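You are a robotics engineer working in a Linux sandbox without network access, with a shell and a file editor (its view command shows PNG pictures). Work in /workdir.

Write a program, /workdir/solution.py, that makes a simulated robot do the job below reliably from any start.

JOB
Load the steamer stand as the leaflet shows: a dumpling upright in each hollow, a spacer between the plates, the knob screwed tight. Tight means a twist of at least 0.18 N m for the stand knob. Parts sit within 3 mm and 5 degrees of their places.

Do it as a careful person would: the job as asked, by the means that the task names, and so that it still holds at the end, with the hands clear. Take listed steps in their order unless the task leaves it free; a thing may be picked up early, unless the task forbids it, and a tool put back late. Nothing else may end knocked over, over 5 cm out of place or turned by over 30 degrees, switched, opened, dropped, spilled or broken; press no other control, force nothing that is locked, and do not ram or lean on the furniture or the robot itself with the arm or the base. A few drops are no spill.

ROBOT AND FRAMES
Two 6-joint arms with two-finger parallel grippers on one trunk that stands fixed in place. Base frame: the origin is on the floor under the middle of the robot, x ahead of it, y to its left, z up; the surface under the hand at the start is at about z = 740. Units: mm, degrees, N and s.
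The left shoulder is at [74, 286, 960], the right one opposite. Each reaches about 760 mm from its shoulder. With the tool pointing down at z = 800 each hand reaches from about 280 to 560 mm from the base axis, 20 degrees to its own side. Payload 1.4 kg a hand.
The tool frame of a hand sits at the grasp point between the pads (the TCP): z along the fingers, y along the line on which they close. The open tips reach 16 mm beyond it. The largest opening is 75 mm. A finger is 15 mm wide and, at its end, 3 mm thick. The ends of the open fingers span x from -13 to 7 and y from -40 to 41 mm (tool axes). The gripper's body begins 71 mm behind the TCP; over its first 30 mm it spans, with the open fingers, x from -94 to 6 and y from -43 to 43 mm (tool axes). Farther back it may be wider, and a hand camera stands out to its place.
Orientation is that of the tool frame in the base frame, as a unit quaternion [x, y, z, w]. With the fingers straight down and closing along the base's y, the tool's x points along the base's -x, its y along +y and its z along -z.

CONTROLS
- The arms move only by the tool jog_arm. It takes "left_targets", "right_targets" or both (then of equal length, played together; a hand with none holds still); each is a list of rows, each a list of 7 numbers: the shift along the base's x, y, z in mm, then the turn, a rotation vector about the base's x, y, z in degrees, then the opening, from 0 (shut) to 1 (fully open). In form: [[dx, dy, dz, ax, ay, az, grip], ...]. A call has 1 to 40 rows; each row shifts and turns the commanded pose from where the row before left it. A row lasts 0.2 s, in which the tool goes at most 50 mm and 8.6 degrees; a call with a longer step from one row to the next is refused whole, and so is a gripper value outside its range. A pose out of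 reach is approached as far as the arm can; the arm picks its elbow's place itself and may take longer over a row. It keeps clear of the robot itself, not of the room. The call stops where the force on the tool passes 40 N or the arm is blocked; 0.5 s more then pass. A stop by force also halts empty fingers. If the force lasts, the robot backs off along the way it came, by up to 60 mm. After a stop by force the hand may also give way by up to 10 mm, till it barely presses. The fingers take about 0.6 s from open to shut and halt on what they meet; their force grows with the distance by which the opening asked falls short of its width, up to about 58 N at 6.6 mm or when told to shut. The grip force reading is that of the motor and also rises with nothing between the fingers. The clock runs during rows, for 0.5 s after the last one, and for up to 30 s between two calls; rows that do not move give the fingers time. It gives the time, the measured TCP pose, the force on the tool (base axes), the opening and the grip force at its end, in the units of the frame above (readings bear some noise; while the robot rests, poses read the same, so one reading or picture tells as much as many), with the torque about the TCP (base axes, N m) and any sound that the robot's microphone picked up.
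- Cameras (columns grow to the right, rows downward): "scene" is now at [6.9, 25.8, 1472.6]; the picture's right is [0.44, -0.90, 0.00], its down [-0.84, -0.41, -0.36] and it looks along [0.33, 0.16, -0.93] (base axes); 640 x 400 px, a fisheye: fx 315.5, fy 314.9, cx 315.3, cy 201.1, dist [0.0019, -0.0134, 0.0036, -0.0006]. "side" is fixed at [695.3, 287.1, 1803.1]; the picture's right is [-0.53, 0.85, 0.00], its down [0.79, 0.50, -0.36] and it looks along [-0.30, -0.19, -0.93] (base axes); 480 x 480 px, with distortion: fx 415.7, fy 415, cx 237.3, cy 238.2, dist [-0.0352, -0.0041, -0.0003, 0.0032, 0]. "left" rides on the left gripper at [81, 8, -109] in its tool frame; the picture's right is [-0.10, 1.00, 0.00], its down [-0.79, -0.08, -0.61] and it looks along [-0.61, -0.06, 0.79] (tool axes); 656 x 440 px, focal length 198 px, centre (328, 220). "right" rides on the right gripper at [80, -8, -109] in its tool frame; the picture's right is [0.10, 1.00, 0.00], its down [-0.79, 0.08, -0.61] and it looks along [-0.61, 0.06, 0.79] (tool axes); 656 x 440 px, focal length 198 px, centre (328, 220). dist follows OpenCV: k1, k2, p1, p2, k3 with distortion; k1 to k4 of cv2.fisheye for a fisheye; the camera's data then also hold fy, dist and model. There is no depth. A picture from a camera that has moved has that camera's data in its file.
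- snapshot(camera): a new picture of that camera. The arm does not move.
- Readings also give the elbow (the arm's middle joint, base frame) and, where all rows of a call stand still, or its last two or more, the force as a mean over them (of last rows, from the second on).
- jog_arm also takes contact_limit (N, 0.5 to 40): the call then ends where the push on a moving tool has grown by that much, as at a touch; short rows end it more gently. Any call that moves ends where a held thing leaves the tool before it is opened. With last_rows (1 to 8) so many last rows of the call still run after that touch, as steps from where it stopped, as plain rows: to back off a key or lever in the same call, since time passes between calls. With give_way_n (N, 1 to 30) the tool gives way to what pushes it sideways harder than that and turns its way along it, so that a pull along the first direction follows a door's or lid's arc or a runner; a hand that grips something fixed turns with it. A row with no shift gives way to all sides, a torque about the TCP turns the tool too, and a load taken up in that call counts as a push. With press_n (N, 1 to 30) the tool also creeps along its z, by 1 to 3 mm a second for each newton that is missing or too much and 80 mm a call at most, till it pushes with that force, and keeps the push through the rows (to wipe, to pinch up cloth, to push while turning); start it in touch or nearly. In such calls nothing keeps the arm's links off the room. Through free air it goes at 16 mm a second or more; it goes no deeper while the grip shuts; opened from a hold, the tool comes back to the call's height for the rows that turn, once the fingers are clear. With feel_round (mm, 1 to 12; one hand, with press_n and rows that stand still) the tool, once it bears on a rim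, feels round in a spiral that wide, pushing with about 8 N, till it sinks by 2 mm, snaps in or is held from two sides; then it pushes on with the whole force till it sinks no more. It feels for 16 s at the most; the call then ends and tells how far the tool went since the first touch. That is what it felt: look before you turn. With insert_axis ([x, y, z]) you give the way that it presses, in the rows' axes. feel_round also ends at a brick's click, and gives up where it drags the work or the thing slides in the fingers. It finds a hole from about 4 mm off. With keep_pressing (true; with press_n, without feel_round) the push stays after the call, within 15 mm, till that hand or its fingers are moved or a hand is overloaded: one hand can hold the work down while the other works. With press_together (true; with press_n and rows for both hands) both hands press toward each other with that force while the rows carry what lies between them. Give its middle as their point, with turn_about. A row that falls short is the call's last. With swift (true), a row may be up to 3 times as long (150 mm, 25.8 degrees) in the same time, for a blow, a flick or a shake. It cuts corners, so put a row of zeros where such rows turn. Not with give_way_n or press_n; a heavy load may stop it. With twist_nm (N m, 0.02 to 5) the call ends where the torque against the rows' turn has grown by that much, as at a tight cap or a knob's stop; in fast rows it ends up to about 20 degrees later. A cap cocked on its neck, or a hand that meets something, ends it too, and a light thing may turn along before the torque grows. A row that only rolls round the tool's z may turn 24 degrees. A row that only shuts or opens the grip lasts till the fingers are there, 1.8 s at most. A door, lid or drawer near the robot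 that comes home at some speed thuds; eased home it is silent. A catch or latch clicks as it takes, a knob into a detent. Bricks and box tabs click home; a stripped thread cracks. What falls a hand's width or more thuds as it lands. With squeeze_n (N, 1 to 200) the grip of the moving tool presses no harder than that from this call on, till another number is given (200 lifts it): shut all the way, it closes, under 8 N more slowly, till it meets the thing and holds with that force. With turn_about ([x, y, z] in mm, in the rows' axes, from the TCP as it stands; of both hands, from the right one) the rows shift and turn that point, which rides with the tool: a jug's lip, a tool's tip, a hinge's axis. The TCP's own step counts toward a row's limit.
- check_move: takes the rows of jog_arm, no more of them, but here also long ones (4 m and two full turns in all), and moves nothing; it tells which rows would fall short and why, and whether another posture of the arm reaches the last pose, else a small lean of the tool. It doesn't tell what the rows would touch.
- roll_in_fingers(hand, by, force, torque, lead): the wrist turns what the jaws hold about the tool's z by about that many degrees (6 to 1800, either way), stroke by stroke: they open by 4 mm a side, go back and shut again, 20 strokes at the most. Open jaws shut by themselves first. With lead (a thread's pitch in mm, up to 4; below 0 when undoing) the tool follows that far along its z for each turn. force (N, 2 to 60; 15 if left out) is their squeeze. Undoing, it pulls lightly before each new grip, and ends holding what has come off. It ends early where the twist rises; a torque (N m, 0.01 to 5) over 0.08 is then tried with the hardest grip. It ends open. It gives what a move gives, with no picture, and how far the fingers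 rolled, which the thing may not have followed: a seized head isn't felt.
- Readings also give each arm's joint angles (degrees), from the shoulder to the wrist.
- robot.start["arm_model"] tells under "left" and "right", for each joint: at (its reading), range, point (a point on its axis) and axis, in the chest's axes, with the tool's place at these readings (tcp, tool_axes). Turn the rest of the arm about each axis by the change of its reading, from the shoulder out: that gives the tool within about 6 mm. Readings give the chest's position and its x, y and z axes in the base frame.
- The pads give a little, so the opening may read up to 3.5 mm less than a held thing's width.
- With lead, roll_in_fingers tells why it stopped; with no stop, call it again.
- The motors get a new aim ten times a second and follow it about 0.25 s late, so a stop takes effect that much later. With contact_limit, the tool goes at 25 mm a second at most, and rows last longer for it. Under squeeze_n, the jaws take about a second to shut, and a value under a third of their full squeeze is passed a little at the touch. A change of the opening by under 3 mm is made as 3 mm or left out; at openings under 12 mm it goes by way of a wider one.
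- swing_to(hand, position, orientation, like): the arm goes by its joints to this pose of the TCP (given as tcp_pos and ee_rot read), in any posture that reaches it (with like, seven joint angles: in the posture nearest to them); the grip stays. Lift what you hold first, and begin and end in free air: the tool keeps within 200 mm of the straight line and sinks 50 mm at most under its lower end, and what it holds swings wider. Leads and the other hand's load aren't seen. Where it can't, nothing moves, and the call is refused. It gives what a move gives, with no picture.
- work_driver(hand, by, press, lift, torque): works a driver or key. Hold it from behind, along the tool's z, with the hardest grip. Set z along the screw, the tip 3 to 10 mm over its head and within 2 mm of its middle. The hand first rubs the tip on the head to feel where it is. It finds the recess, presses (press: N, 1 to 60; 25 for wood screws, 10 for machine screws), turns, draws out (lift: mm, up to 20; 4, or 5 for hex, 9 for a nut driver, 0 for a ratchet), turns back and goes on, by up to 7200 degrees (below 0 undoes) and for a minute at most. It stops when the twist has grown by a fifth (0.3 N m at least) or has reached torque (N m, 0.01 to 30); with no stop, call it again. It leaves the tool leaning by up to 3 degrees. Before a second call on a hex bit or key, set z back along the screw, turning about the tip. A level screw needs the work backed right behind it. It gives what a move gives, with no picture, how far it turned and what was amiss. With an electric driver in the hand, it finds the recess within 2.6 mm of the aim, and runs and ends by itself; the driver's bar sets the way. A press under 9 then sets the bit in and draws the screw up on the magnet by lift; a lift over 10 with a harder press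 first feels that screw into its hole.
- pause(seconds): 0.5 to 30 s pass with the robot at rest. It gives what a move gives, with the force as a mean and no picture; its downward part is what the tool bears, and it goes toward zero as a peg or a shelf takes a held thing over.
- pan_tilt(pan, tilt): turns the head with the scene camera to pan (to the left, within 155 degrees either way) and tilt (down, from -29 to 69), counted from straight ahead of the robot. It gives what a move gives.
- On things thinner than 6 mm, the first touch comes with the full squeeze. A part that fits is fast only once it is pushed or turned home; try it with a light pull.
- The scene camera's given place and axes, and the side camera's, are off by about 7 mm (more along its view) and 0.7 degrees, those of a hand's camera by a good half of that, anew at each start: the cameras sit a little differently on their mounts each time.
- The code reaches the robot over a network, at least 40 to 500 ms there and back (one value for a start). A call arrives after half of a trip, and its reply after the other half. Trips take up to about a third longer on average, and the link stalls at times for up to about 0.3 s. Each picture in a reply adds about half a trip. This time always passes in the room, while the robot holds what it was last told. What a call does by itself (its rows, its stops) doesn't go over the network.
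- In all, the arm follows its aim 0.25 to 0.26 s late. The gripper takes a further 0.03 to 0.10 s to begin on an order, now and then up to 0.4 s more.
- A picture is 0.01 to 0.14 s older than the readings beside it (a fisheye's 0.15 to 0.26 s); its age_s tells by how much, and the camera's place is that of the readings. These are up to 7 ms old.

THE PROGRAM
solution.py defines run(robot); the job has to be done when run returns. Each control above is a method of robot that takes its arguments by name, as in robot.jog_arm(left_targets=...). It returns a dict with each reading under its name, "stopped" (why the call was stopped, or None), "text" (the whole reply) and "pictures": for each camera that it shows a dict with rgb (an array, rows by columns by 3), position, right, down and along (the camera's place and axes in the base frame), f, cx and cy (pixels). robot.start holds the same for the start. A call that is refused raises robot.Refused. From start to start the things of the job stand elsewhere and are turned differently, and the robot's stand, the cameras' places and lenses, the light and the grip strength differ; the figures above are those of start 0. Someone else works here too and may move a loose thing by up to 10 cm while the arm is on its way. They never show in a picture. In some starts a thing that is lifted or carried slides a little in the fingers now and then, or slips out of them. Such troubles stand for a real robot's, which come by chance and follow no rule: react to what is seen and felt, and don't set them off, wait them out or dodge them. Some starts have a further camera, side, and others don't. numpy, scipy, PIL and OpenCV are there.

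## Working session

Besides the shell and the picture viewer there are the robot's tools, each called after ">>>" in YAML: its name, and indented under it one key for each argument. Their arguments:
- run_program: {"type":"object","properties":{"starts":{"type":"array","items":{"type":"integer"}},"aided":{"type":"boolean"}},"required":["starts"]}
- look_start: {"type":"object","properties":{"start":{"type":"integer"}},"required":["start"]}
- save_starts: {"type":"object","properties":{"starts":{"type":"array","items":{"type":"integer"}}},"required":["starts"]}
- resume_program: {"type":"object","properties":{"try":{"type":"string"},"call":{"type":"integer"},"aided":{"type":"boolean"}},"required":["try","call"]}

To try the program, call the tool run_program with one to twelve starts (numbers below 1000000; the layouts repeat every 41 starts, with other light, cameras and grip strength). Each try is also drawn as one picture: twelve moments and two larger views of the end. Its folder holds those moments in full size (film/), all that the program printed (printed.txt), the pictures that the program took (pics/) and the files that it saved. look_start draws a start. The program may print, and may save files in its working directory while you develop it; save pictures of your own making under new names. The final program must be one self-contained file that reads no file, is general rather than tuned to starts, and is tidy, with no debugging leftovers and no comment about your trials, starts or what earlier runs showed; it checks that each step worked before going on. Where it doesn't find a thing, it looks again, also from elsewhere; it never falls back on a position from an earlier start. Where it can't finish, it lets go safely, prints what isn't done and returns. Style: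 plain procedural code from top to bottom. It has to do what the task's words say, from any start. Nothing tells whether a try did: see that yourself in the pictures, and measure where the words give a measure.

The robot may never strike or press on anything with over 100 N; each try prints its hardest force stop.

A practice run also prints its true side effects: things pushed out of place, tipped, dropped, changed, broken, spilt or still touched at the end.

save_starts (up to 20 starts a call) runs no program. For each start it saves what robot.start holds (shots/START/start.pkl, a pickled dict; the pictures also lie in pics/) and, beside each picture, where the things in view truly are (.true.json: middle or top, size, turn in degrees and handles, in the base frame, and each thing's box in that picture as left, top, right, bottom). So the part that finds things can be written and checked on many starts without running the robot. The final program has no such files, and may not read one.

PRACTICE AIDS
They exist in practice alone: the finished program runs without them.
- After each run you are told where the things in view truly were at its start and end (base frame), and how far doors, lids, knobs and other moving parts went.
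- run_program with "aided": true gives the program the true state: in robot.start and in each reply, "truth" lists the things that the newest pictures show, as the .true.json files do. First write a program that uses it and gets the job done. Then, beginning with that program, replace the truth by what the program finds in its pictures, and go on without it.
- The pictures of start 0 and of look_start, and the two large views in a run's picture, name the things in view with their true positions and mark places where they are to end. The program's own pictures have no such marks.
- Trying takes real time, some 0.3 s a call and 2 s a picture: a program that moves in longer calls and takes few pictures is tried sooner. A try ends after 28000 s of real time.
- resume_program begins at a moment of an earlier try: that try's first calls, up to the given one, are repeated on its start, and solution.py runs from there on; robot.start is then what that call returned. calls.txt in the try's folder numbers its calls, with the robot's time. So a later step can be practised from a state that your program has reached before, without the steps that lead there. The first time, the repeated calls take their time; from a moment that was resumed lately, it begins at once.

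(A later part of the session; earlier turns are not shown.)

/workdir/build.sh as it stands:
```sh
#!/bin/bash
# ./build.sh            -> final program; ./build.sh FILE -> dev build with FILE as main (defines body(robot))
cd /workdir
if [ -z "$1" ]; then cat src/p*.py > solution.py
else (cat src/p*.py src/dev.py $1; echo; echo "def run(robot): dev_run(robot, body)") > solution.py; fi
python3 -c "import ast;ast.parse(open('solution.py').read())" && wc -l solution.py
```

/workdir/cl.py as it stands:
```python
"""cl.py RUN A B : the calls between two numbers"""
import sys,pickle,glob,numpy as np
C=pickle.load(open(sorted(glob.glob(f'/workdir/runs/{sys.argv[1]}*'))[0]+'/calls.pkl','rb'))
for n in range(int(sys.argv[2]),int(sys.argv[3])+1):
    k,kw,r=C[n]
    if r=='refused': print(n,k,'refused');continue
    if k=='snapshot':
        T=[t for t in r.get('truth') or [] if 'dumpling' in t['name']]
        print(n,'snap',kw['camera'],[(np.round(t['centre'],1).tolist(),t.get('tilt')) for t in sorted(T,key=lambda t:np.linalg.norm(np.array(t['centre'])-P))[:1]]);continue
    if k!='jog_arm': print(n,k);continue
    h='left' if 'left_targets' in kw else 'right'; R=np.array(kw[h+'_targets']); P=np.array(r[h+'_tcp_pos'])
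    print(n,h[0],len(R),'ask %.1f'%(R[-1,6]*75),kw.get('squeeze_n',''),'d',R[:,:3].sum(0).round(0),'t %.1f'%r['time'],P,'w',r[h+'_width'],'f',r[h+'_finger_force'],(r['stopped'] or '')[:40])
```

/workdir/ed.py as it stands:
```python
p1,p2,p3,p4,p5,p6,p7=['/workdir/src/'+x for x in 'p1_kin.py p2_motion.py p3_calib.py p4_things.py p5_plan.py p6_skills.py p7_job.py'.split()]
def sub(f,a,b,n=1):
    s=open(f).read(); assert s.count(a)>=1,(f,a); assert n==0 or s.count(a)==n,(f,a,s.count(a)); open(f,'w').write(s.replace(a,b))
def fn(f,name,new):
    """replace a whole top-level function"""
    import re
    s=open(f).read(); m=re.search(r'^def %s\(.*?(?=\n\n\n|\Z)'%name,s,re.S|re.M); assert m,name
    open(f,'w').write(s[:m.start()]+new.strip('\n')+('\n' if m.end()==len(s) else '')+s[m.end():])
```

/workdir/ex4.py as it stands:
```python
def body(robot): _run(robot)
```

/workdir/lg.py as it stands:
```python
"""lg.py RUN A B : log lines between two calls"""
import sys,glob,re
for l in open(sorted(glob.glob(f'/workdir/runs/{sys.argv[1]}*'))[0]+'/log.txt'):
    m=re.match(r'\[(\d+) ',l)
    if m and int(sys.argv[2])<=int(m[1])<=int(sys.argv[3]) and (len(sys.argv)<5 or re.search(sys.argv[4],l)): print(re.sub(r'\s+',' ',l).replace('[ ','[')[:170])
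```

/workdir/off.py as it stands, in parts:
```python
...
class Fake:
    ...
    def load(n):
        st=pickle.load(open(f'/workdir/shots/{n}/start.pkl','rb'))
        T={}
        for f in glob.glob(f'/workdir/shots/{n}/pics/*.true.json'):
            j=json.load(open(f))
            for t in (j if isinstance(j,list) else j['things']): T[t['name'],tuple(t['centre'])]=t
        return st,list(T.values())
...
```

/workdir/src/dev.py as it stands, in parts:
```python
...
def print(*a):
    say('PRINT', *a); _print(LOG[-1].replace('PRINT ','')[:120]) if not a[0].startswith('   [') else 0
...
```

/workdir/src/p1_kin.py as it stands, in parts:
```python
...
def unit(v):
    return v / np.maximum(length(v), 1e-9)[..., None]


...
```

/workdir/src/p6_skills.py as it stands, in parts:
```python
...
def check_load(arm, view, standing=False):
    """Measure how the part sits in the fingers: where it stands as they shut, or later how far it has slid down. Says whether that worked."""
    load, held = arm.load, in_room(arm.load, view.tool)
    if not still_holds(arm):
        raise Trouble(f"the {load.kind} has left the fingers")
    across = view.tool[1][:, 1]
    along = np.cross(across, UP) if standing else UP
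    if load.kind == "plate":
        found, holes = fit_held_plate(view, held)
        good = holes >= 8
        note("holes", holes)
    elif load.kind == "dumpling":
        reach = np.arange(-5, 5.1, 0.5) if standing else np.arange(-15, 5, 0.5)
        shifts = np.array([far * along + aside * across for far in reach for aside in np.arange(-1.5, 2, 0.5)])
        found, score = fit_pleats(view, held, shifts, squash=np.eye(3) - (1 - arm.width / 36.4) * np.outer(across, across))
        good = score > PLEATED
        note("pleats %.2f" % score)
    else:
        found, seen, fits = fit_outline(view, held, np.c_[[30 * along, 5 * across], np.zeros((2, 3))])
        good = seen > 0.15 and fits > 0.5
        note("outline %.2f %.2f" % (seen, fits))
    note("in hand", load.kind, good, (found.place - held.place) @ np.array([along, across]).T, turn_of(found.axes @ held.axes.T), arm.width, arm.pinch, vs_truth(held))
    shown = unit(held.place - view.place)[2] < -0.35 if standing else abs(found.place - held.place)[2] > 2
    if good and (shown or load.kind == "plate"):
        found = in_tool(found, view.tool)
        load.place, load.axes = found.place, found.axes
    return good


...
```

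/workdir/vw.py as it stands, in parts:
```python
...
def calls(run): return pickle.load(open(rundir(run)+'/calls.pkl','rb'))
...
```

```bash
cd /workdir && cat > tl.py <<'E'
"""tl.py RUNS : dumplings in the stack that lean by 4 or more: first and last sighting"""
import sys,pickle,glob,numpy as np
tot=0
for run in sorted(sum([glob.glob(f'/workdir/runs/{a}*') for a in sys.argv[1:]],[])):
    try: C=pickle.load(open(run+'/calls.pkl','rb'))
    except Exception: continue
    done='knob is tight' in open(run+'/log.txt').read(); tot+=done
    tracks=[]
    for n,c in enumerate(C):
        if c[2]=='refused' or c[0]!='snapshot': continue
        tr=c[2].get('truth') or []; st=[t for t in tr if 'stand' in t['name'] and 'knob' not in t['name']]
        for t in tr:
            if 'dumpling' in t['name'] and st and min(abs(t['centre'][2]-z) for z in (785,837,889))<2 and np.linalg.norm(np.array(t['centre'][:2])-st[0]['centre'][:2])<58:
                k=[k for k in tracks if np.linalg.norm(np.array(k[-1][1])-t['centre'])<12]
                (k[0] if k else (tracks.append([]) or tracks[-1])).append((n,t['centre'],t.get('tilt') or 0))
    for k in tracks:
        b=[x for x in k if 4<=x[2]<20]
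        if len(b)>3: print(run[-12:],'done' if done else 'failed',len(C),'z',k[0][1][2],'from',b[0][0],b[0][2],'to',b[-1][0],b[-1][2],'last',k[-1][0],k[-1][2])
print(tot)
E
python3 tl.py 024 029 036 040 042 047 2>&1 | cut -c1-300
```

```text
s/029_start3 done 739 z 890.0 from 504 5 to 573 4 last 736 0
/036_start19 failed 2020 z 786.0 from 774 9 to 1032 8 last 2019 1
/042_start55 failed 308 z 786.0 from 197 6 to 306 5 last 306 5
/047_start63 done 683 z 889.0 from 432 7 to 535 4 last 680 0
35
```

```bash
cd /workdir && cat > e1.py <<'E'
from ed import *
sub(p6,'''    shown = unit(held.place - view.place)[2] < -0.35 if standing else abs(found.place - held.place)[2] > 2
    if good and (shown or load.kind == "plate"):
''','''    steepness = -unit(held.place - view.place)[2]
    shown = steepness > 0.35 if standing else abs(found.place - held.place)[2] > 2
    if standing and load.kind == "dumpling":  # half of what looks like a shift along the jaws is an error in the camera's height
        found.place = held.place + (found.place - held.place) * 0.5 * (steepness > 0.5)
    if good and (shown or load.kind == "plate"):
''')
E
python3 e1.py && ./build.sh ex4.py && grep -n -A7 "left the tool; the com" runs/047_start{46,19,21}/log.txt | grep -E "Trying|in hand|found|UPRIGHT|study" | cut -c1-190; sed -n '/^def fit_pleats/,/^def /p' src/p4_things.py | cut -c1-200
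```

```text
2607 solution.py
runs/047_start46/log.txt:183:[258 526s] PRINT Trying again: the left arm stopped short: stopped in row 8 (left hand): the held thing left the tool; the commanded pose is now the measured one
runs/047_start46/log.txt-185-[262 531s] found dumpling [468.92  66.76 744.  ] 0.0 T [-6.9  0.2  2. ] tilt 57
runs/047_start46/log.txt-187-[266 541s] study [479.24  70.21 761.65] 83 -170 0.69 0.09 T [2.3 0.1 1.9] tilt 57
runs/047_start46/log.txt-189-[270 552s] study [478.86  69.87 760.78] 77 -173 0.69 0.16 T [ 2.5 -0.7  0.8] tilt 57
runs/047_start46/log.txt-190-[270 552s] UPRIGHT dumpling [478.86  69.87 760.78] 77 -173 -> [430.   -32.   748.02] right pick -333 0.0 35 -40 left 19 160.0 cost 14.9 10.8
runs/047_start46/log.txt:200:[285 591s] PRINT Trying again: the right arm stopped short: stopped in row 9 (right hand): the held thing left the tool; the commanded pose is now the measured o
runs/047_start46/log.txt-203-[288 600s] in hand dumpling False [0.72 1.49] [0. 0. 0.] 27.4 8.0 T [ 2.2 -2.1 -1.6] tilt 28
runs/047_start46/log.txt:306:[427 867s] PRINT Trying again: the left arm stopped short: stopped in row 9 (left hand): the held thing left the tool; the commanded pose is now the measured one
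runs/047_start46/log.txt-308-[431 870s] found plate [382.9  442.38 740.  ] 0.0 T [0.1 0.6 0. ] tilt 0
runs/047_start19/log.txt:43:[74 156s] PRINT Trying again: the left arm stopped short: stopped in row 5 (left hand): the held thing left the tool; the commanded pose is now the measured one.
runs/047_start19/log.txt-45-[78 160s] found plate [394.16 314.55 740.  ] 0.0 T [1.8 0.4 0. ] tilt 0
runs/047_start19/log.txt:91:[141 266s] PRINT Trying again: the left arm stopped short: stopped in row 7 (left hand): the held thing left the tool; the commanded pose is now the measured one.
runs/047_start19/log.txt-94-[144 271s] in hand dumpling True [-0.3   0.02] [0. 0. 0.] 29.2 6.5 T [ 0.8 -0.4 -0.7] tilt 0
runs/047_start19/log.txt:222:[317 582s] PRINT Trying again: the right arm stopped short: stopped in row 25 (right hand): the held thing left the tool; the commanded pose is now the measured 
runs/047_start19/log.txt-225-[320 586s] in hand dumpling True [ 3.41 -0.68] [0. 0. 0.] 30.8 4.3 T [ 0.5  0.7 -0.5] tilt 0
runs/047_start21/log.txt:275:[384 690s] PRINT Trying again: the left arm stopped short: stopped in row 7 (left hand): the held thing left the tool; the commanded pose is now the measured one
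runs/047_start21/log.txt-277-[388 693s] found plate [363.79 597.97 740.  ] 0.0 T [-2.8  3.   0. ] tilt 0
def fit_pleats(view, dumpling, shifts, others=(), squash=np.eye(3)):
    """Shift a dumpling till its pleats fit. Returns it and their score, which passes PLEATED where they do."""
    scale = view.focal[0] / length(dumpling.place - view.place)
    grey, mask = np.log(view.rgb.mean(2) + 8), in_sight(view, list(others))
    creases = (cv2.GaussianBlur(grey, (0, 0), 1.6 * scale) - cv2.GaussianBlur(grey, (0, 0), max(0.45 * scale, 0.5))).clip(-0.04, 0.04)
    points = dumpling.place + PLEAT_POINTS @ (squash @ dumpling.axes).T
    normals = unit(np.cross(np.gradient(points, axis=1), np.gradient(points, axis=0)))
    facing = ramp((normals * unit(view.place - points)).sum(-1), 0.2, 0.5)
    facing[0, 0] += 1e-6
    waves = np.exp(1j * PLEATS * np.radians(PLEAT_ANGLES + 0 * facing))[facing > 0]
    pixels = project(view, points[facing > 0] + shifts[:, None])
    weight, values = facing[facing > 0] * sample(mask, pixels, 0), sample(creases, pixels, 0)
    values -= ((values * weight).sum(1) / (weight.sum(1) + 1e-6))[:, None]
    first, second = (values * weight) @ waves, (values * weight) @ waves ** 2
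    strength = abs(first) + (second * np.conj(unit(first[:, None])[:, 0]) ** 2).real
    scores = strength / np.sqrt(((values ** 2 + 1e-5) * weight).sum(1) * max(facing.sum(), 150) + 1e-9)
    peak = np.maximum(scores - 0.85 * scores.max(), 1e-9) * (length(shifts - shifts[np.argmax(scores)]) < 2.5)
    return new_thing("dumpling", dumpling.place + peak @ shifts / peak.sum(), dumpling.axes), scores.max()


def square(half, step=0.75):
```

>>> run_program:
  starts: [82,83,84,85,86,87,88,89,90,92,93,94]
  aided: true

```text
start 82: the program ran to its end; ended at 1388 s after 727 calls; force stops 0; side effects: none; picture: runs/048_start82/film.png
truly, at the start (base frame, mm): steamer stand middle [475.0, 20.0, 824.0], turned 41.0 degrees; steamer plate middle [346.0, 215.0, 754.0], turned -90.0 degrees; rice dumpling middle [315.0, -153.0, 764.0], turned -86.0 degrees; rice dumpling middle [319.0, -221.0, 764.0], turned -49.0 degrees; rice dumpling middle [324.0, -288.0, 764.0], turned -12.0 degrees; rice dumpling middle [328.0, -356.0, 764.0], turned 25.0 degrees; brass spacer middle [636.0, -52.0, 752.0], turned -112.0 degrees; steamer plate middle [382.0, 470.0, 754.0], turned -95.0 degrees; rice dumpling middle [382.0, -148.0, 764.0], turned -49.0 degrees; rice dumpling middle [387.0, -216.0, 764.0], turned -12.0 degrees; rice dumpling middle [392.0, -284.0, 764.0], turned 25.0 degrees; rice dumpling middle [396.0, -352.0, 764.0], turned 62.0 degrees; brass spacer middle [605.0, -131.0, 752.0], turned -62.0 degrees; steamer plate middle [518.0, 315.0, 754.0], turned -50.0 degrees; rice dumpling middle [450.0, -144.0, 764.0], turned -12.0 degrees; rice dumpling middle [455.0, -211.0, 764.0], turned 25.0 degrees
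truly, at the end (base frame, mm): steamer stand middle [300.0, 28.0, 824.0], turned 26.0 degrees; steamer plate middle [299.0, 28.0, 776.0], turned -48.0 degrees; rice dumpling middle [349.0, 25.0, 889.0], turned -6.0 degrees; rice dumpling middle [250.0, 30.0, 785.0], turned 41.0 degrees; rice dumpling middle [349.0, 24.0, 837.0], turned 38.0 degrees; rice dumpling middle [302.0, 78.0, 889.0], turned 34.0 degrees; brass spacer middle [300.0, 29.0, 854.0], turned -82.0 degrees; steamer plate middle [299.0, 28.0, 880.0], turned -139.0 degrees; rice dumpling middle [300.0, 76.0, 785.0], turned -88.0 degrees; rice dumpling middle [298.0, -22.0, 785.0], turned -62.0 degrees; rice dumpling middle [304.0, 77.0, 837.0], turned 85.0 degrees; rice dumpling middle [296.0, -22.0, 837.0], turned 92.0 degrees; brass spacer middle [299.0, 29.0, 802.0], turned -13.0 degrees; steamer plate middle [299.0, 28.0, 828.0], turned -138.0 degrees; rice dumpling middle [249.0, 31.0, 889.0], turned -23.0 degrees; rice dumpling middle [349.0, 27.0, 785.0], turned 65.0 degrees
[535 1001s] Trying again: the knob keeps missing the rod.
[725 1379s] The steamer stand is loaded and its knob is tight.
real 1404 cpu 142

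start 83: the program ran to its end; ended at 1763 s after 874 calls; force stops 0; side effects: none; picture: runs/048_start83/film.png
truly, at the start (base frame, mm): steamer stand middle [531.0, 56.0, 824.0], turned -94.0 degrees; steamer plate middle [395.0, 244.0, 754.0], turned -78.0 degrees; rice dumpling middle [365.0, -96.0, 764.0], turned -89.0 degrees; rice dumpling middle [367.0, -164.0, 764.0], turned -52.0 degrees; rice dumpling middle [368.0, -232.0, 764.0], turned -15.0 degrees; rice dumpling middle [370.0, -300.0, 764.0], turned 22.0 degrees; brass spacer middle [714.0, 39.0, 752.0], turned 58.0 degrees; steamer plate middle [396.0, 465.0, 754.0], turned -70.0 degrees; rice dumpling middle [433.0, -94.0, 764.0], turned -52.0 degrees; rice dumpling middle [435.0, -162.0, 764.0], turned -15.0 degrees; rice dumpling middle [436.0, -230.0, 764.0], turned 22.0 degrees; rice dumpling middle [438.0, -298.0, 764.0], turned 59.0 degrees; brass spacer middle [685.0, -156.0, 752.0], turned -118.0 degrees; steamer plate middle [578.0, 367.0, 754.0], turned -44.0 degrees; rice dumpling middle [501.0, -92.0, 764.0], turned -15.0 degrees; rice dumpling middle [503.0, -160.0, 764.0], turned 22.0 degrees
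truly, at the end (base frame, mm): steamer stand middle [350.0, 61.0, 824.0], turned -107.0 degrees; steamer plate middle [350.0, 60.0, 776.0], turned -40.0 degrees; rice dumpling middle [399.0, 65.0, 837.0], turned -71.0 degrees; rice dumpling middle [302.0, 56.0, 785.0], turned 68.0 degrees; rice dumpling middle [347.0, 109.0, 837.0], turned 34.0 degrees; rice dumpling middle [299.0, 57.0, 889.0], turned 30.0 degrees; brass spacer middle [350.0, 61.0, 802.0], turned 48.0 degrees; steamer plate middle [349.0, 61.0, 880.0], turned -131.0 degrees; rice dumpling middle [347.0, 109.0, 785.0], turned 18.0 degrees; rice dumpling middle [355.0, 10.0, 785.0], turned -65.0 degrees; rice dumpling middle [301.0, 55.0, 837.0], turned 151.0 degrees; rice dumpling middle [345.0, 110.0, 889.0], turned 47.0 degrees; brass spacer middle [349.0, 61.0, 854.0], turned 70.0 degrees; steamer plate middle [349.0, 60.0, 828.0], turned -41.0 degrees; rice dumpling middle [399.0, 62.0, 889.0], turned 22.0 degrees; rice dumpling middle [398.0, 63.0, 785.0], turned 31.0 degrees
[261 548s] Trying again: the spacer keeps missing the rod.
[286 590s] Trying again: the spacer keeps missing the rod.
[872 1753s] The steamer stand is loaded and its knob is tight.
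real 1681 cpu 179

start 84: the program ran to its end; ended at 1430 s after 727 calls; force stops 0; side effects: none; picture: runs/048_start84/film.png
truly, at the start (base frame, mm): steamer stand middle [545.0, 21.0, 824.0], turned 177.0 degrees; steamer plate middle [424.0, 198.0, 754.0], turned -96.0 degrees; rice dumpling middle [334.0, -177.0, 764.0], turned -91.0 degrees; rice dumpling middle [333.0, -245.0, 764.0], turned -54.0 degrees; rice dumpling middle [331.0, -313.0, 764.0], turned -17.0 degrees; rice dumpling middle [330.0, -381.0, 764.0], turned 20.0 degrees; brass spacer middle [683.0, -62.0, 752.0], turned -160.0 degrees; steamer plate middle [410.0, 416.0, 754.0], turned -67.0 degrees; rice dumpling middle [402.0, -179.0, 764.0], turned -54.0 degrees; rice dumpling middle [401.0, -247.0, 764.0], turned -17.0 degrees; rice dumpling middle [399.0, -315.0, 764.0], turned 20.0 degrees; rice dumpling middle [397.0, -382.0, 764.0], turned 57.0 degrees; brass spacer middle [711.0, -106.0, 752.0], turned -99.0 degrees; steamer plate middle [568.0, 315.0, 754.0], turned -50.0 degrees; rice dumpling middle [470.0, -180.0, 764.0], turned -17.0 degrees; rice dumpling middle [469.0, -248.0, 764.0], turned 20.0 degrees
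truly, at the end (base frame, mm): steamer stand middle [351.0, -49.0, 824.0], turned 157.0 degrees; steamer plate middle [351.0, -50.0, 776.0], turned -49.0 degrees; rice dumpling middle [299.0, -44.0, 889.0], turned 97.0 degrees; rice dumpling middle [303.0, -45.0, 785.0], turned 66.0 degrees; rice dumpling middle [356.0, 0.0, 837.0], turned 32.0 degrees; rice dumpling middle [398.0, -54.0, 889.0], turned 8.0 degrees; brass spacer middle [351.0, -49.0, 854.0], turned -142.0 degrees; steamer plate middle [350.0, -49.0, 880.0], turned -141.0 degrees; rice dumpling middle [354.0, 0.0, 785.0], turned -84.0 degrees; rice dumpling middle [349.0, -99.0, 785.0], turned -68.0 degrees; rice dumpling middle [300.0, -44.0, 837.0], turned 138.0 degrees; rice dumpling middle [400.0, -55.0, 837.0], turned 25.0 degrees; brass spacer middle [351.0, -48.0, 802.0], turned -115.0 degrees; steamer plate middle [351.0, -50.0, 828.0], turned -50.0 degrees; rice dumpling middle [355.0, -1.0, 889.0], turned 1.0 degrees; rice dumpling middle [401.0, -52.0, 785.0], turned 39.0 degrees
[113 243s] Trying again: the plate is not where it was.
[725 1422s] The steamer stand is loaded and its knob is tight.
real 1452 cpu 163

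start 85: the program ran to its end; ended at 1502 s after 710 calls; force stops 0; side effects: none; picture: runs/048_start85/film.png
truly, at the start (base frame, mm): steamer stand middle [573.0, 194.0, 824.0], turned 125.0 degrees; steamer plate middle [396.0, 395.0, 754.0], turned -82.0 degrees; rice dumpling middle [378.0, 15.0, 764.0], turned -93.0 degrees; rice dumpling middle [374.0, -53.0, 764.0], turned -56.0 degrees; rice dumpling middle [370.0, -121.0, 764.0], turned -19.0 degrees; rice dumpling middle [366.0, -189.0, 764.0], turned 18.0 degrees; brass spacer middle [663.0, 62.0, 752.0], turned -121.0 degrees; steamer plate middle [412.0, 651.0, 754.0], turned -64.0 degrees; rice dumpling middle [445.0, 11.0, 764.0], turned -56.0 degrees; rice dumpling middle [442.0, -57.0, 764.0], turned -19.0 degrees; rice dumpling middle [438.0, -125.0, 764.0], turned 18.0 degrees; rice dumpling middle [434.0, -192.0, 764.0], turned 55.0 degrees; brass spacer middle [587.0, 32.0, 752.0], turned -102.0 degrees; steamer plate middle [580.0, 448.0, 754.0], turned -52.0 degrees; rice dumpling middle [513.0, 7.0, 764.0], turned -19.0 degrees; rice dumpling middle [509.0, -61.0, 764.0], turned 18.0 degrees
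truly, at the end (base frame, mm): steamer stand middle [380.0, 170.0, 824.0], turned 115.0 degrees; steamer plate middle [380.0, 170.0, 776.0], turned -113.0 degrees; rice dumpling middle [427.0, 189.0, 785.0], turned -75.0 degrees; rice dumpling middle [334.0, 152.0, 785.0], turned -157.0 degrees; rice dumpling middle [361.0, 214.0, 837.0], turned -151.0 degrees; rice dumpling middle [426.0, 188.0, 889.0], turned 55.0 degrees; brass spacer middle [380.0, 169.0, 802.0], turned -102.0 degrees; steamer plate middle [380.0, 169.0, 880.0], turned -114.0 degrees; rice dumpling middle [361.0, 216.0, 785.0], turned -57.0 degrees; rice dumpling middle [399.0, 124.0, 785.0], turned -99.0 degrees; rice dumpling middle [397.0, 122.0, 837.0], turned 46.0 degrees; rice dumpling middle [361.0, 217.0, 889.0], turned 102.0 degrees; steamer plate middle [380.0, 169.0, 828.0], turned -24.0 degrees; rice dumpling middle [333.0, 150.0, 889.0], turned -33.0 degrees; rice dumpling middle [335.0, 149.0, 837.0], turned 46.0 degrees; rice dumpling middle [428.0, 189.0, 837.0], turned -18.0 degrees
[708 1494s] The steamer stand is loaded and its knob is tight.
real 1381 cpu 127

start 86: the program ran to its end; ended at 1208 s after 657 calls; force stops 0; side effects: none; picture: runs/048_start86/film.png
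truly, at the start (base frame, mm): steamer stand middle [373.0, 244.0, 824.0], turned -176.0 degrees; steamer plate middle [246.0, 415.0, 754.0], turned -90.0 degrees; rice dumpling middle [220.0, 64.0, 764.0], turned -96.0 degrees; rice dumpling middle [213.0, -4.0, 764.0], turned -59.0 degrees; rice dumpling middle [206.0, -71.0, 764.0], turned -22.0 degrees; rice dumpling middle [199.0, -139.0, 764.0], turned 15.0 degrees; brass spacer middle [539.0, 183.0, 752.0], turned -103.0 degrees; steamer plate middle [246.0, 615.0, 754.0], turned -70.0 degrees; rice dumpling middle [287.0, 57.0, 764.0], turned -59.0 degrees; rice dumpling middle [280.0, -11.0, 764.0], turned -22.0 degrees; rice dumpling middle [274.0, -78.0, 764.0], turned 15.0 degrees; rice dumpling middle [267.0, -146.0, 764.0], turned 52.0 degrees; brass spacer middle [475.0, 103.0, 752.0], turned 140.0 degrees; steamer plate middle [418.0, 515.0, 754.0], turned -50.0 degrees; rice dumpling middle [355.0, 50.0, 764.0], turned -22.0 degrees; rice dumpling middle [348.0, -18.0, 764.0], turned 15.0 degrees
truly, at the end (base frame, mm): steamer stand middle [373.0, 244.0, 824.0], turned -177.0 degrees; steamer plate middle [373.0, 244.0, 776.0], turned -11.0 degrees; rice dumpling middle [347.0, 288.0, 889.0], turned -108.0 degrees; rice dumpling middle [332.0, 216.0, 837.0], turned -121.0 degrees; rice dumpling middle [416.0, 271.0, 889.0], turned 86.0 degrees; rice dumpling middle [401.0, 203.0, 889.0], turned -117.0 degrees; steamer plate middle [373.0, 245.0, 880.0], turned -102.0 degrees; rice dumpling middle [344.0, 284.0, 785.0], turned 79.0 degrees; rice dumpling middle [402.0, 203.0, 785.0], turned 27.0 degrees; rice dumpling middle [416.0, 272.0, 837.0], turned 63.0 degrees; rice dumpling middle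 [402.0, 202.0, 837.0], turned 111.0 degrees; brass spacer middle [373.0, 245.0, 802.0], turned 139.0 degrees; steamer plate middle [373.0, 244.0, 828.0], turned -102.0 degrees; rice dumpling middle [345.0, 284.0, 837.0], turned -174.0 degrees; rice dumpling middle [331.0, 216.0, 785.0], turned -55.0 degrees; rice dumpling middle [415.0, 271.0, 785.0], turned 51.0 degrees
[279 530s] Trying again: the left arm has come to the end of its reach.
[655 1201s] The steamer stand is loaded and its knob is tight.
real 1196 cpu 112

start 87: the program ran to its end; ended at 1391 s after 665 calls; force stops 0; side effects: none; picture: runs/048_start87/film.png
truly, at the start (base frame, mm): steamer stand middle [493.0, 194.0, 824.0], turned -150.0 degrees; steamer plate middle [348.0, 396.0, 754.0], turned -93.0 degrees; rice dumpling middle [310.0, 48.0, 764.0], turned -92.0 degrees; rice dumpling middle [308.0, -20.0, 764.0], turned -55.0 degrees; rice dumpling middle [307.0, -88.0, 764.0], turned -18.0 degrees; rice dumpling middle [305.0, -156.0, 764.0], turned 19.0 degrees; brass spacer middle [629.0, 80.0, 752.0], turned 24.0 degrees; steamer plate middle [355.0, 610.0, 754.0], turned -67.0 degrees; rice dumpling middle [378.0, 46.0, 764.0], turned -55.0 degrees; rice dumpling middle [376.0, -22.0, 764.0], turned -18.0 degrees; rice dumpling middle [375.0, -90.0, 764.0], turned 19.0 degrees; rice dumpling middle [373.0, -158.0, 764.0], turned 56.0 degrees; brass spacer middle [556.0, 50.0, 752.0], turned 97.0 degrees; steamer plate middle [518.0, 515.0, 754.0], turned -50.0 degrees; rice dumpling middle [446.0, 44.0, 764.0], turned -18.0 degrees; rice dumpling middle [444.0, -24.0, 764.0], turned 19.0 degrees
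truly, at the end (base frame, mm): steamer stand middle [344.0, 202.0, 824.0], turned -159.0 degrees; steamer plate middle [344.0, 202.0, 776.0], turned 160.0 degrees; rice dumpling middle [324.0, 247.0, 785.0], turned 6.0 degrees; rice dumpling middle [391.0, 223.0, 785.0], turned -26.0 degrees; rice dumpling middle [390.0, 221.0, 837.0], turned -20.0 degrees; brass spacer middle [344.0, 202.0, 854.0], turned 21.0 degrees; steamer plate middle [344.0, 202.0, 880.0], turned -111.0 degrees; rice dumpling middle [366.0, 157.0, 785.0], turned -6.0 degrees; rice dumpling middle [299.0, 181.0, 785.0], turned -69.0 degrees; rice dumpling middle [299.0, 183.0, 837.0], turned -52.0 degrees; rice dumpling middle [324.0, 248.0, 889.0], turned 123.0 degrees; brass spacer middle [344.0, 202.0, 802.0], turned 96.0 degrees; steamer plate middle [344.0, 202.0, 828.0], turned -111.0 degrees; rice dumpling middle [298.0, 181.0, 889.0], turned -19.0 degrees; rice dumpling middle [325.0, 246.0, 837.0], turned 107.0 degrees; rice dumpling middle [390.0, 223.0, 889.0], turned 62.0 degrees
[663 1384s] The steamer stand is loaded and its knob is tight.
real 1347 cpu 134

start 88: the program ran to its end; ended at 2029 s after 938 calls; force stops 0; side effects: steam dumpling broken; picture: runs/048_start88/film.png
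truly, at the start (base frame, mm): steamer stand middle [483.0, 22.0, 824.0], turned 177.0 degrees; steamer plate middle [364.0, 232.0, 754.0], turned -111.0 degrees; rice dumpling middle [312.0, -134.0, 764.0], turned -95.0 degrees; rice dumpling middle [306.0, -202.0, 764.0], turned -58.0 degrees; rice dumpling middle [301.0, -270.0, 764.0], turned -21.0 degrees; rice dumpling middle [296.0, -338.0, 764.0], turned 16.0 degrees; brass spacer middle [611.0, -66.0, 752.0], turned 125.0 degrees; steamer plate middle [346.0, 465.0, 754.0], turned -70.0 degrees; rice dumpling middle [380.0, -140.0, 764.0], turned -58.0 degrees; rice dumpling middle [374.0, -207.0, 764.0], turned -21.0 degrees; rice dumpling middle [369.0, -275.0, 764.0], turned 16.0 degrees; rice dumpling middle [364.0, -343.0, 764.0], turned 53.0 degrees; brass spacer middle [588.0, -145.0, 752.0], turned -53.0 degrees; steamer plate middle [518.0, 365.0, 754.0], turned -50.0 degrees; rice dumpling middle [447.0, -145.0, 764.0], turned -21.0 degrees; rice dumpling middle [442.0, -213.0, 764.0], turned 16.0 degrees
truly, at the end (base frame, mm): steamer stand middle [309.0, 47.0, 824.0], turned 159.0 degrees; steamer plate middle [309.0, 47.0, 776.0], turned -48.0 degrees; rice dumpling middle [305.0, -3.0, 837.0], turned -106.0 degrees; rice dumpling middle [259.0, 52.0, 785.0], turned 40.0 degrees; rice dumpling middle [358.0, 45.0, 837.0], turned -3.0 degrees; rice dumpling middle [312.0, 95.0, 889.0], turned 31.0 degrees; brass spacer middle [309.0, 46.0, 854.0], turned 159.0 degrees; steamer plate middle [309.0, 46.0, 880.0], turned -139.0 degrees; rice dumpling middle [313.0, 96.0, 785.0], turned 11.0 degrees; rice dumpling middle [306.0, -3.0, 785.0], turned -72.0 degrees; rice dumpling middle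 [314.0, 96.0, 837.0], turned 61.0 degrees; rice dumpling middle [359.0, 43.0, 889.0], turned 31.0 degrees; brass spacer middle [309.0, 47.0, 802.0], turned -25.0 degrees; steamer plate middle [309.0, 46.0, 828.0], turned -139.0 degrees; rice dumpling middle [260.0, 50.0, 889.0], turned -13.0 degrees; rice dumpling middle [360.0, 45.0, 785.0], turned -45.0 degrees
[91 209s] Trying again: the stand is not where it was.
[121 262s] Trying again: the stand is not where it was.
[155 324s] Trying again: the stand is not where it was.
[233 489s] Trying again: the right arm stopped short: stopped in row 8 (right hand): the held thing left the tool; the c
[594 1227s] Trying again: the right arm stopped short: stopped in row 10 (right hand): the held thing left the tool; the
[679 1452s] Trying again: the right arm stopped short: stopped in row 5 (right hand): the held thing left the tool; the 
[936 2020s] The steamer stand is loaded and its knob is tight.
real 1826 cpu 212

start 89: the program ran to its end; ended at 2018 s after 883 calls; force stops 0; side effects: none; picture: runs/048_start89/film.png
truly, at the start (base frame, mm): steamer stand middle [486.0, 96.0, 824.0], turned -76.0 degrees; steamer plate middle [383.0, 283.0, 754.0], turned -83.0 degrees; rice dumpling middle [305.0, -74.0, 764.0], turned -93.0 degrees; rice dumpling middle [301.0, -142.0, 764.0], turned -56.0 degrees; rice dumpling middle [298.0, -210.0, 764.0], turned -19.0 degrees; rice dumpling middle [294.0, -278.0, 764.0], turned 18.0 degrees; brass spacer middle [608.0, 63.0, 752.0], turned -111.0 degrees; steamer plate middle [393.0, 538.0, 754.0], turned -87.0 degrees; rice dumpling middle [373.0, -78.0, 764.0], turned -56.0 degrees; rice dumpling middle [369.0, -146.0, 764.0], turned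 -19.0 degrees; rice dumpling middle [366.0, -214.0, 764.0], turned 18.0 degrees; rice dumpling middle [362.0, -282.0, 764.0], turned 55.0 degrees; brass spacer middle [618.0, -61.0, 752.0], turned -89.0 degrees; steamer plate middle [518.0, 415.0, 754.0], turned -50.0 degrees; rice dumpling middle [441.0, -82.0, 764.0], turned -19.0 degrees; rice dumpling middle [437.0, -149.0, 764.0], turned 18.0 degrees
truly, at the end (base frame, mm): steamer stand middle [292.0, 127.0, 824.0], turned -90.0 degrees; steamer plate middle [293.0, 127.0, 776.0], turned -40.0 degrees; rice dumpling middle [288.0, 176.0, 785.0], turned 43.0 degrees; rice dumpling middle [298.0, 78.0, 785.0], turned -116.0 degrees; rice dumpling middle [343.0, 132.0, 837.0], turned -89.0 degrees; rice dumpling middle [287.0, 177.0, 889.0], turned 36.0 degrees; brass spacer middle [292.0, 127.0, 802.0], turned -108.0 degrees; steamer plate middle [292.0, 127.0, 880.0], turned -131.0 degrees; rice dumpling middle [244.0, 123.0, 785.0], turned -16.0 degrees; rice dumpling middle [342.0, 132.0, 785.0], turned -20.0 degrees; rice dumpling middle [244.0, 124.0, 837.0], turned 157.0 degrees; rice dumpling middle [341.0, 131.0, 889.0], turned 35.0 degrees; brass spacer middle [292.0, 128.0, 854.0], turned -29.0 degrees; steamer plate middle [293.0, 127.0, 828.0], turned -130.0 degrees; rice dumpling middle [242.0, 123.0, 889.0], turned -21.0 degrees; rice dumpling middle [289.0, 176.0, 837.0], turned -14.0 degrees
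[109 258s] Trying again: the left arm stopped short: stopped in row 9 (left hand): the held thing left the tool; the com
[368 818s] Trying again: the right arm stopped short: stopped in row 8 (right hand): the held thing left the tool; the c
[371 823s] Trying again: the dumpling has left the fingers.
[467 1043s] Trying again: the right arm stopped short: stopped in row 8 (right hand): the held thing left the tool; the 
[508 1179s] Trying again: the left arm stopped short: stopped in row 7 (left hand): the held thing left the tool; the co
[881 2009s] The steamer stand is loaded and its knob is tight.
real 1713 cpu 201

start 90: the program ran to its end; ended at 1332 s after 752 calls; force stops 0; side effects: none; picture: runs/048_start90/film.png
truly, at the start (base frame, mm): steamer stand middle [468.0, 92.0, 824.0], turned 7.0 degrees; steamer plate middle [271.0, 275.0, 754.0], turned -91.0 degrees; rice dumpling middle [274.0, -70.0, 764.0], turned -89.0 degrees; rice dumpling middle [275.0, -138.0, 764.0], turned -52.0 degrees; rice dumpling middle [276.0, -206.0, 764.0], turned -15.0 degrees; rice dumpling middle [278.0, -274.0, 764.0], turned 22.0 degrees; brass spacer middle [584.0, -35.0, 752.0], turned -11.0 degrees; steamer plate middle [331.0, 512.0, 754.0], turned -73.0 degrees; rice dumpling middle [342.0, -69.0, 764.0], turned -52.0 degrees; rice dumpling middle [343.0, -137.0, 764.0], turned -15.0 degrees; rice dumpling middle [344.0, -205.0, 764.0], turned 22.0 degrees; rice dumpling middle [346.0, -273.0, 764.0], turned 59.0 degrees; brass spacer middle [615.0, -98.0, 752.0], turned -116.0 degrees; steamer plate middle [463.0, 346.0, 754.0], turned -27.0 degrees; rice dumpling middle [410.0, -67.0, 764.0], turned -15.0 degrees; rice dumpling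 middle [411.0, -135.0, 764.0], turned 22.0 degrees
truly, at the end (base frame, mm): steamer stand middle [324.0, 80.0, 824.0], turned -9.0 degrees; steamer plate middle [324.0, 80.0, 776.0], turned 139.0 degrees; rice dumpling middle [373.0, 81.0, 785.0], turned -90.0 degrees; rice dumpling middle [276.0, 77.0, 785.0], turned 47.0 degrees; rice dumpling middle [326.0, 30.0, 837.0], turned -77.0 degrees; rice dumpling middle [373.0, 82.0, 889.0], turned 11.0 degrees; brass spacer middle [324.0, 80.0, 802.0], turned 10.0 degrees; steamer plate middle [323.0, 80.0, 880.0], turned -42.0 degrees; rice dumpling middle [328.0, 29.0, 785.0], turned -42.0 degrees; rice dumpling middle [321.0, 130.0, 785.0], turned 74.0 degrees; rice dumpling middle [274.0, 78.0, 837.0], turned 140.0 degrees; rice dumpling middle [273.0, 78.0, 889.0], turned 37.0 degrees; brass spacer middle [324.0, 80.0, 854.0], turned -88.0 degrees; steamer plate middle [324.0, 80.0, 828.0], turned -42.0 degrees; rice dumpling middle [321.0, 130.0, 837.0], turned -30.0 degrees; rice dumpling middle [319.0, 130.0, 889.0], turned 97.0 degrees
[47 116s] Trying again: the stand is not where it was.
[750 1323s] The steamer stand is loaded and its knob is tight.
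real 1350 cpu 128

start 92: the program ran to its end; ended at 1497 s after 746 calls; force stops 0; side effects: steam dumpling broken; picture: runs/048_start92/film.png
truly, at the start (base frame, mm): steamer stand middle [456.0, 175.0, 824.0], turned -109.0 degrees; steamer plate middle [296.0, 365.0, 754.0], turned -90.0 degrees; rice dumpling middle [230.0, 17.0, 764.0], turned -91.0 degrees; rice dumpling middle [229.0, -51.0, 764.0], turned -54.0 degrees; rice dumpling middle [228.0, -119.0, 764.0], turned -17.0 degrees; rice dumpling middle [227.0, -187.0, 764.0], turned 20.0 degrees; brass spacer middle [465.0, 1.0, 752.0], turned -50.0 degrees; steamer plate middle [365.0, 614.0, 754.0], turned -69.0 degrees; rice dumpling middle [298.0, 16.0, 764.0], turned -54.0 degrees; rice dumpling middle [297.0, -52.0, 764.0], turned -17.0 degrees; rice dumpling middle [296.0, -120.0, 764.0], turned 20.0 degrees; rice dumpling middle [295.0, -188.0, 764.0], turned 57.0 degrees; brass spacer middle [612.0, -39.0, 752.0], turned -69.0 degrees; steamer plate middle [468.0, 465.0, 754.0], turned -50.0 degrees; rice dumpling middle [366.0, 15.0, 764.0], turned -17.0 degrees; rice dumpling middle [365.0, -53.0, 764.0], turned 20.0 degrees
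truly, at the end (base frame, mm): steamer stand middle [380.0, 175.0, 824.0], turned -115.0 degrees; steamer plate middle [379.0, 175.0, 776.0], turned -22.0 degrees; rice dumpling middle [335.0, 154.0, 837.0], turned -152.0 degrees; rice dumpling middle [398.0, 129.0, 837.0], turned -25.0 degrees; rice dumpling middle [362.0, 222.0, 889.0], turned -8.0 degrees; rice dumpling middle [333.0, 157.0, 889.0], turned 79.0 degrees; brass spacer middle [380.0, 176.0, 802.0], turned -26.0 degrees; steamer plate middle [379.0, 175.0, 880.0], turned -113.0 degrees; rice dumpling middle [360.0, 219.0, 785.0], turned 62.0 degrees; rice dumpling middle [334.0, 155.0, 785.0], turned -58.0 degrees; rice dumpling middle [425.0, 195.0, 837.0], turned 69.0 degrees; rice dumpling middle [426.0, 194.0, 889.0], turned 131.0 degrees; brass spacer middle [380.0, 175.0, 854.0], turned -51.0 degrees; steamer plate middle [380.0, 175.0, 828.0], turned -112.0 degrees; rice dumpling middle [424.0, 195.0, 785.0], turned 103.0 degrees; rice dumpling middle [401.0, 129.0, 785.0], turned -1.0 degrees
[400 748s] Trying again: the dumpling has left the fingers.
[429 830s] Trying again: the dumpling is not where it was.
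[743 1484s] The steamer stand is loaded and its knob is tight.
real 1441 cpu 149

start 93: the program ran to its end; ended at 1400 s after 709 calls; force stops 0; side effects: none; picture: runs/048_start93/film.png
truly, at the start (base frame, mm): steamer stand middle [538.0, 66.0, 824.0], turned -116.0 degrees; steamer plate middle [335.0, 180.0, 754.0], turned -93.0 degrees; rice dumpling middle [301.0, -147.0, 764.0], turned -91.0 degrees; rice dumpling middle [300.0, -215.0, 764.0], turned -54.0 degrees; rice dumpling middle [299.0, -283.0, 764.0], turned -17.0 degrees; rice dumpling middle [298.0, -351.0, 764.0], turned 20.0 degrees; brass spacer middle [518.0, -176.0, 752.0], turned -62.0 degrees; steamer plate middle [421.0, 477.0, 754.0], turned -76.0 degrees; rice dumpling middle [369.0, -148.0, 764.0], turned -54.0 degrees; rice dumpling middle [368.0, -216.0, 764.0], turned -17.0 degrees; rice dumpling middle [367.0, -284.0, 764.0], turned 20.0 degrees; rice dumpling middle [366.0, -352.0, 764.0], turned 57.0 degrees; brass spacer middle [582.0, -135.0, 752.0], turned 122.0 degrees; steamer plate middle [518.0, 315.0, 754.0], turned -50.0 degrees; rice dumpling middle [437.0, -149.0, 764.0], turned -17.0 degrees; rice dumpling middle [436.0, -217.0, 764.0], turned 20.0 degrees
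truly, at the end (base frame, mm): steamer stand middle [306.0, -21.0, 824.0], turned -135.0 degrees; steamer plate middle [305.0, -21.0, 776.0], turned 139.0 degrees; rice dumpling middle [306.0, -71.0, 889.0], turned -102.0 degrees; rice dumpling middle [356.0, -18.0, 785.0], turned -34.0 degrees; rice dumpling middle [356.0, -17.0, 837.0], turned 12.0 degrees; rice dumpling middle [303.0, 28.0, 889.0], turned 25.0 degrees; brass spacer middle [305.0, -21.0, 802.0], turned -42.0 degrees; steamer plate middle [305.0, -21.0, 880.0], turned -133.0 degrees; rice dumpling middle [309.0, -71.0, 785.0], turned -155.0 degrees; rice dumpling middle [302.0, 29.0, 785.0], turned 13.0 degrees; rice dumpling middle [304.0, 29.0, 837.0], turned 69.0 degrees; rice dumpling middle [354.0, -19.0, 889.0], turned 46.0 degrees; brass spacer middle [305.0, -21.0, 854.0], turned 151.0 degrees; steamer plate middle [306.0, -21.0, 828.0], turned -132.0 degrees; rice dumpling middle [309.0, -71.0, 837.0], turned -58.0 degrees; rice dumpling middle [256.0, -24.0, 785.0], turned 119.0 degrees
[47 123s] Trying again: the stand is not where it was.
[707 1392s] The steamer stand is loaded and its knob is tight.
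real 1353 cpu 146

start 94: the program ran to its end; ended at 1398 s after 721 calls; force stops 0; side effects: none; picture: runs/048_start94/film.png
truly, at the start (base frame, mm): steamer stand middle [487.0, 166.0, 824.0], turned -63.0 degrees; steamer plate middle [346.0, 365.0, 754.0], turned -90.0 degrees; rice dumpling middle [321.0, -25.0, 764.0], turned -95.0 degrees; rice dumpling middle [316.0, -93.0, 764.0], turned -58.0 degrees; rice dumpling middle [310.0, -161.0, 764.0], turned -21.0 degrees; rice dumpling middle [305.0, -229.0, 764.0], turned 16.0 degrees; brass spacer middle [634.0, 38.0, 752.0], turned -92.0 degrees; steamer plate middle [399.0, 606.0, 754.0], turned -65.0 degrees; rice dumpling middle [389.0, -31.0, 764.0], turned -58.0 degrees; rice dumpling middle [384.0, -99.0, 764.0], turned -21.0 degrees; rice dumpling middle [378.0, -166.0, 764.0], turned 16.0 degrees; rice dumpling middle [373.0, -234.0, 764.0], turned 53.0 degrees; brass spacer middle [563.0, -22.0, 752.0], turned -85.0 degrees; steamer plate middle [558.0, 405.0, 754.0], turned -52.0 degrees; rice dumpling middle [457.0, -36.0, 764.0], turned -21.0 degrees; rice dumpling middle [451.0, -104.0, 764.0], turned 16.0 degrees
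truly, at the end (base frame, mm): steamer stand middle [327.0, 130.0, 824.0], turned -76.0 degrees; steamer plate middle [327.0, 129.0, 776.0], turned -34.0 degrees; rice dumpling middle [278.0, 118.0, 785.0], turned -165.0 degrees; rice dumpling middle [337.0, 80.0, 785.0], turned -59.0 degrees; rice dumpling middle [279.0, 119.0, 837.0], turned 118.0 degrees; rice dumpling middle [279.0, 121.0, 889.0], turned 34.0 degrees; brass spacer middle [327.0, 129.0, 854.0], turned -94.0 degrees; steamer plate middle [327.0, 129.0, 880.0], turned -125.0 degrees; rice dumpling middle [318.0, 176.0, 785.0], turned 46.0 degrees; rice dumpling middle [376.0, 139.0, 785.0], turned 20.0 degrees; rice dumpling middle [335.0, 80.0, 837.0], turned -44.0 degrees; rice dumpling middle [319.0, 177.0, 889.0], turned 61.0 degrees; steamer plate middle [326.0, 129.0, 828.0], turned -34.0 degrees; rice dumpling middle [376.0, 139.0, 837.0], turned 30.0 degrees; rice dumpling middle [317.0, 178.0, 837.0], turned -25.0 degrees; rice dumpling middle [376.0, 139.0, 889.0], turned 70.0 degrees
[311 611s] Trying again: the dumpling is not where it was.
[387 752s] Trying again: the left arm stopped short: stopped in row 6 (left hand): the held thing left the tool; the com
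[719 1388s] The steamer stand is loaded and its knob is tight.
real 1376 cpu 143
```

```bash
cd /workdir && cat gs.py | cut -c1-200 | head -20; python3 gs.py 048 2>&1 | tail -20 | cut -c1-220
```

```text
"""gs.py RUNS : the soft grips, with the widths and forces of the calls that make them"""
import sys,pickle,glob,numpy as np
N=0;B=[]; first=[]
for run in sorted(sum([glob.glob(f'/workdir/runs/{a}*') for a in sys.argv[1:] if a[0]!='-'],[])):
    try: C=pickle.load(open(run+'/calls.pkl','rb'))
    except Exception: continue
    sq={'left':200,'right':200}; ask={'left':75,'right':75}; cur={}
    for n,(k,kw,r) in enumerate(C):
        if k!='jog_arm' or r=='refused': continue
        h='left' if 'left_targets' in kw else 'right'; R=np.array(kw[h+'_targets']); a=R[-1,6]*75; sq[h]=kw.get('squeeze_n',sq[h])
        if a==0 and ask[h]>35 and sq[h]<7: cur[h]=[n,ask[h],'sq' if 'squeeze_n' in kw else '']
        if h in cur:
            if a>35 or len(cur[h])>8:
                g=cur.pop(h); N+=1; first.append(g[3][2:4])
                if min(x[2] for x in g[3:])<28.3 or any(x[4] for x in g[3:]) or min(x[3] for x in g[4:] or [(0,0,0,9)])<.7: print(run[-11:],*g)
            else: cur[h].append((round(a,1),len(R),r[h+'_width'],r[h+'_finger_force'],'S' if r['stopped'] else ''))
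        ask[h]=a
print(N); F=np.array(first); print(np.histogram(F[:,0],[20,28,29,30,30.5,31,31.5,32,32.5,33,34,36,50]))
048_start88 229 50.0  (np.float64(0.0), 5, 31.1, 3.7, '') (np.float64(0.0), 1, 31.1, 4.0, '') (np.float64(30.7), 2, 31.1, 4.2, '') (np.float64(30.7), 8, 31.6, 0.1, 'S') (np.float64(30.7), 1, 31.6, 0.0, '')
048_start88 588 50.0  (np.float64(0.0), 5, 31.1, 3.6, '') (np.float64(0.0), 1, 31.1, 3.2, '') (np.float64(30.7), 2, 31.1, 3.4, '') (np.float64(30.7), 7, 31.1, 2.8, '') (np.float64(30.7), 21, 30.2, 0.0, 'S') (np.float64(3
048_start88 721 50.0  (np.float64(0.0), 5, 28.0, 3.2, '') (np.float64(0.0), 1, 28.0, 4.1, '') (np.float64(27.6), 2, 28.0, 3.4, '') (np.float64(27.6), 8, 28.0, 3.5, '') (np.float64(27.6), 14, 28.0, 3.4, '') (np.float64(27
048_start89 103 50.0 sq (np.float64(0.0), 5, 31.2, 3.2, '') (np.float64(0.0), 1, 31.2, 3.5, '') (np.float64(30.8), 2, 31.2, 2.9, '') (np.float64(30.8), 8, 31.2, 3.4, '') (np.float64(30.8), 28, 31.5, 0.1, 'S') (np.float64
048_start89 362 50.0  (np.float64(0.0), 5, 31.2, 4.2, '') (np.float64(0.0), 1, 31.2, 4.8, '') (np.float64(30.8), 2, 31.2, 4.1, '') (np.float64(30.8), 8, 31.2, 4.0, '') (np.float64(30.8), 17, 28.9, 8.3, 'S') (np.float64(3
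048_start92 396 50.0 sq (np.float64(0.0), 5, 26.7, 2.0, '') (np.float64(0.0), 1, 27.1, 6.3, '') (np.float64(0.0), 1, 27.1, 6.6, '') (np.float64(26.7), 2, 27.1, 0.1, '') (np.float64(26.7), 1, 27.1, 0.8, '')
048_start92 454 50.0  (np.float64(0.0), 5, 22.8, 3.7, '') (np.float64(0.0), 1, 22.8, 3.2, '') (np.float64(22.4), 2, 22.8, 4.0, '') (np.float64(22.4), 7, 22.8, 4.1, '') (np.float64(22.4), 22, 22.8, 4.0, '') (np.float64(22
153
(array([ 2,  3,  4,  7, 18, 66, 36, 15,  0,  2,  0,  0]), array([20. , 28. , 29. , 30. , 30.5, 31. , 31.5, 32. , 32.5, 33. , 34. ,
       36. , 50. ]))
```

```bash
cd /workdir && python3 lg.py 048_start92 388 432 | grep -v "stops so far" | cut -c1-190; python3 cl.py 048_start92 392 402 | cut -c1-170
```

```text
[388 727s] stack [-0.28 0.19 -0.65] -0.0 21 doubt 0.16 T [0.4 -1.4 0.7] tilt 0 
[388 727s] == stack 14 
[388 727s] FETCH dumpling [296.18 -186.14 744. ] left tilt 24 pick -80 cost 10.8 
[392 736s] spot dumpling True (array([295.57, -187.04, 744. ]), array([-0.61, -0.9 , 0. ]), 0) 1.00 0.80 0.76 doubt 0.27 T [-0.6 -1. 0. ] tilt 0 
[394 741s] down [-0.49 -0.67 -1.06] [-0.8 2.6 0.3] 
[400 748s] grip [-0.62 -0.34 1.13] 27.1 0.1 
[400 748s] PRINT Trying again: the dumpling has left the fingers. 
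[400 748s] == stack 14 
[404 752s] found dumpling [292.8 -190.76 744. ] 0.0 T [2.2 0.8 0. ] tilt 0 
[410 772s] spot dumpling True (array([297.32, -186.62, 744. ]), array([4.52, 4.14, 0. ]), 0) 1.00 0.56 0.46 doubt 0.14 T [-2.3 -3.4 0. ] tilt 0 
[410 772s] FETCH dumpling [297.32 -186.62 744. ] left tilt 24 pick -80 cost 10.8 
[415 790s] spot dumpling False False 1.00 0.51 0.28 doubt 0.23 T [-2.3 -3.4 0. ] tilt 0 
[415 790s] study [296.77 -169.28 751.95] 41 -89 0.76 0.09 T [-1.8 -7.5 -3. ] tilt 0 
[420 808s] spot dumpling False False 1.00 0.55 0.39 doubt 0.14 T [-2.3 -3.4 0. ] tilt 0 
[420 808s] study [298.37 -172.8 748.03] 53 -92 0.57 0.01 T [-2.7 -1.1 4.1] tilt 0 
[424 817s] spot dumpling False False 1.00 0.51 0.25 doubt 0.19 T [-2.3 -3.4 0. ] tilt 0 
[424 817s] study [293.7 -190.54 747.02] 8 53 0.53 0.01 T [-0.4 -1.8 -2.8] tilt 0 
[429 830s] spot dumpling False False 1.00 0.53 0.26 doubt 0.15 T [-2.3 -3.4 0. ] tilt 0 
[429 830s] study [296.06 -187.22 746.57] 3 -11 0.52 0.01 T [-2.4 -2.5 -2.5] tilt 0 
[429 830s] PRINT Trying again: the dumpling is not where it was. 
[429 830s] == stack 14 
[431 833s] found dumpling [300.59 -187.26 744. ] 0.0 T [-5.6 -2.7 0. ] tilt 0 Traceback (most recent call last):
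  File "/workdir/cl.py", line 9, in <module>
    print(n,'snap',kw['camera'],[(np.round(t['centre'],1).tolist(),t.get('tilt')) for t in sorted(T,key=lambda t:np.linalg.norm(np.array(t['centre'])-P))[:1]]);continue
                                                                                           ~~~~~~^^^^^^^^^^^^^^^^^^^^^^^^^^^^^^^^^^^^^^^^^^^^^^^^^^^^^^^^
  File "/workdir/cl.py", line 9, in <lambda>
    print(n,'snap',kw['camera'],[(np.round(t['centre'],1).tolist(),t.get('tilt')) for t in sorted(T,key=lambda t:np.linalg.norm(np.array(t['centre'])-P))[:1]]);continue
                                                                                                                                                      ^
NameError: name 'P' is not defined
```

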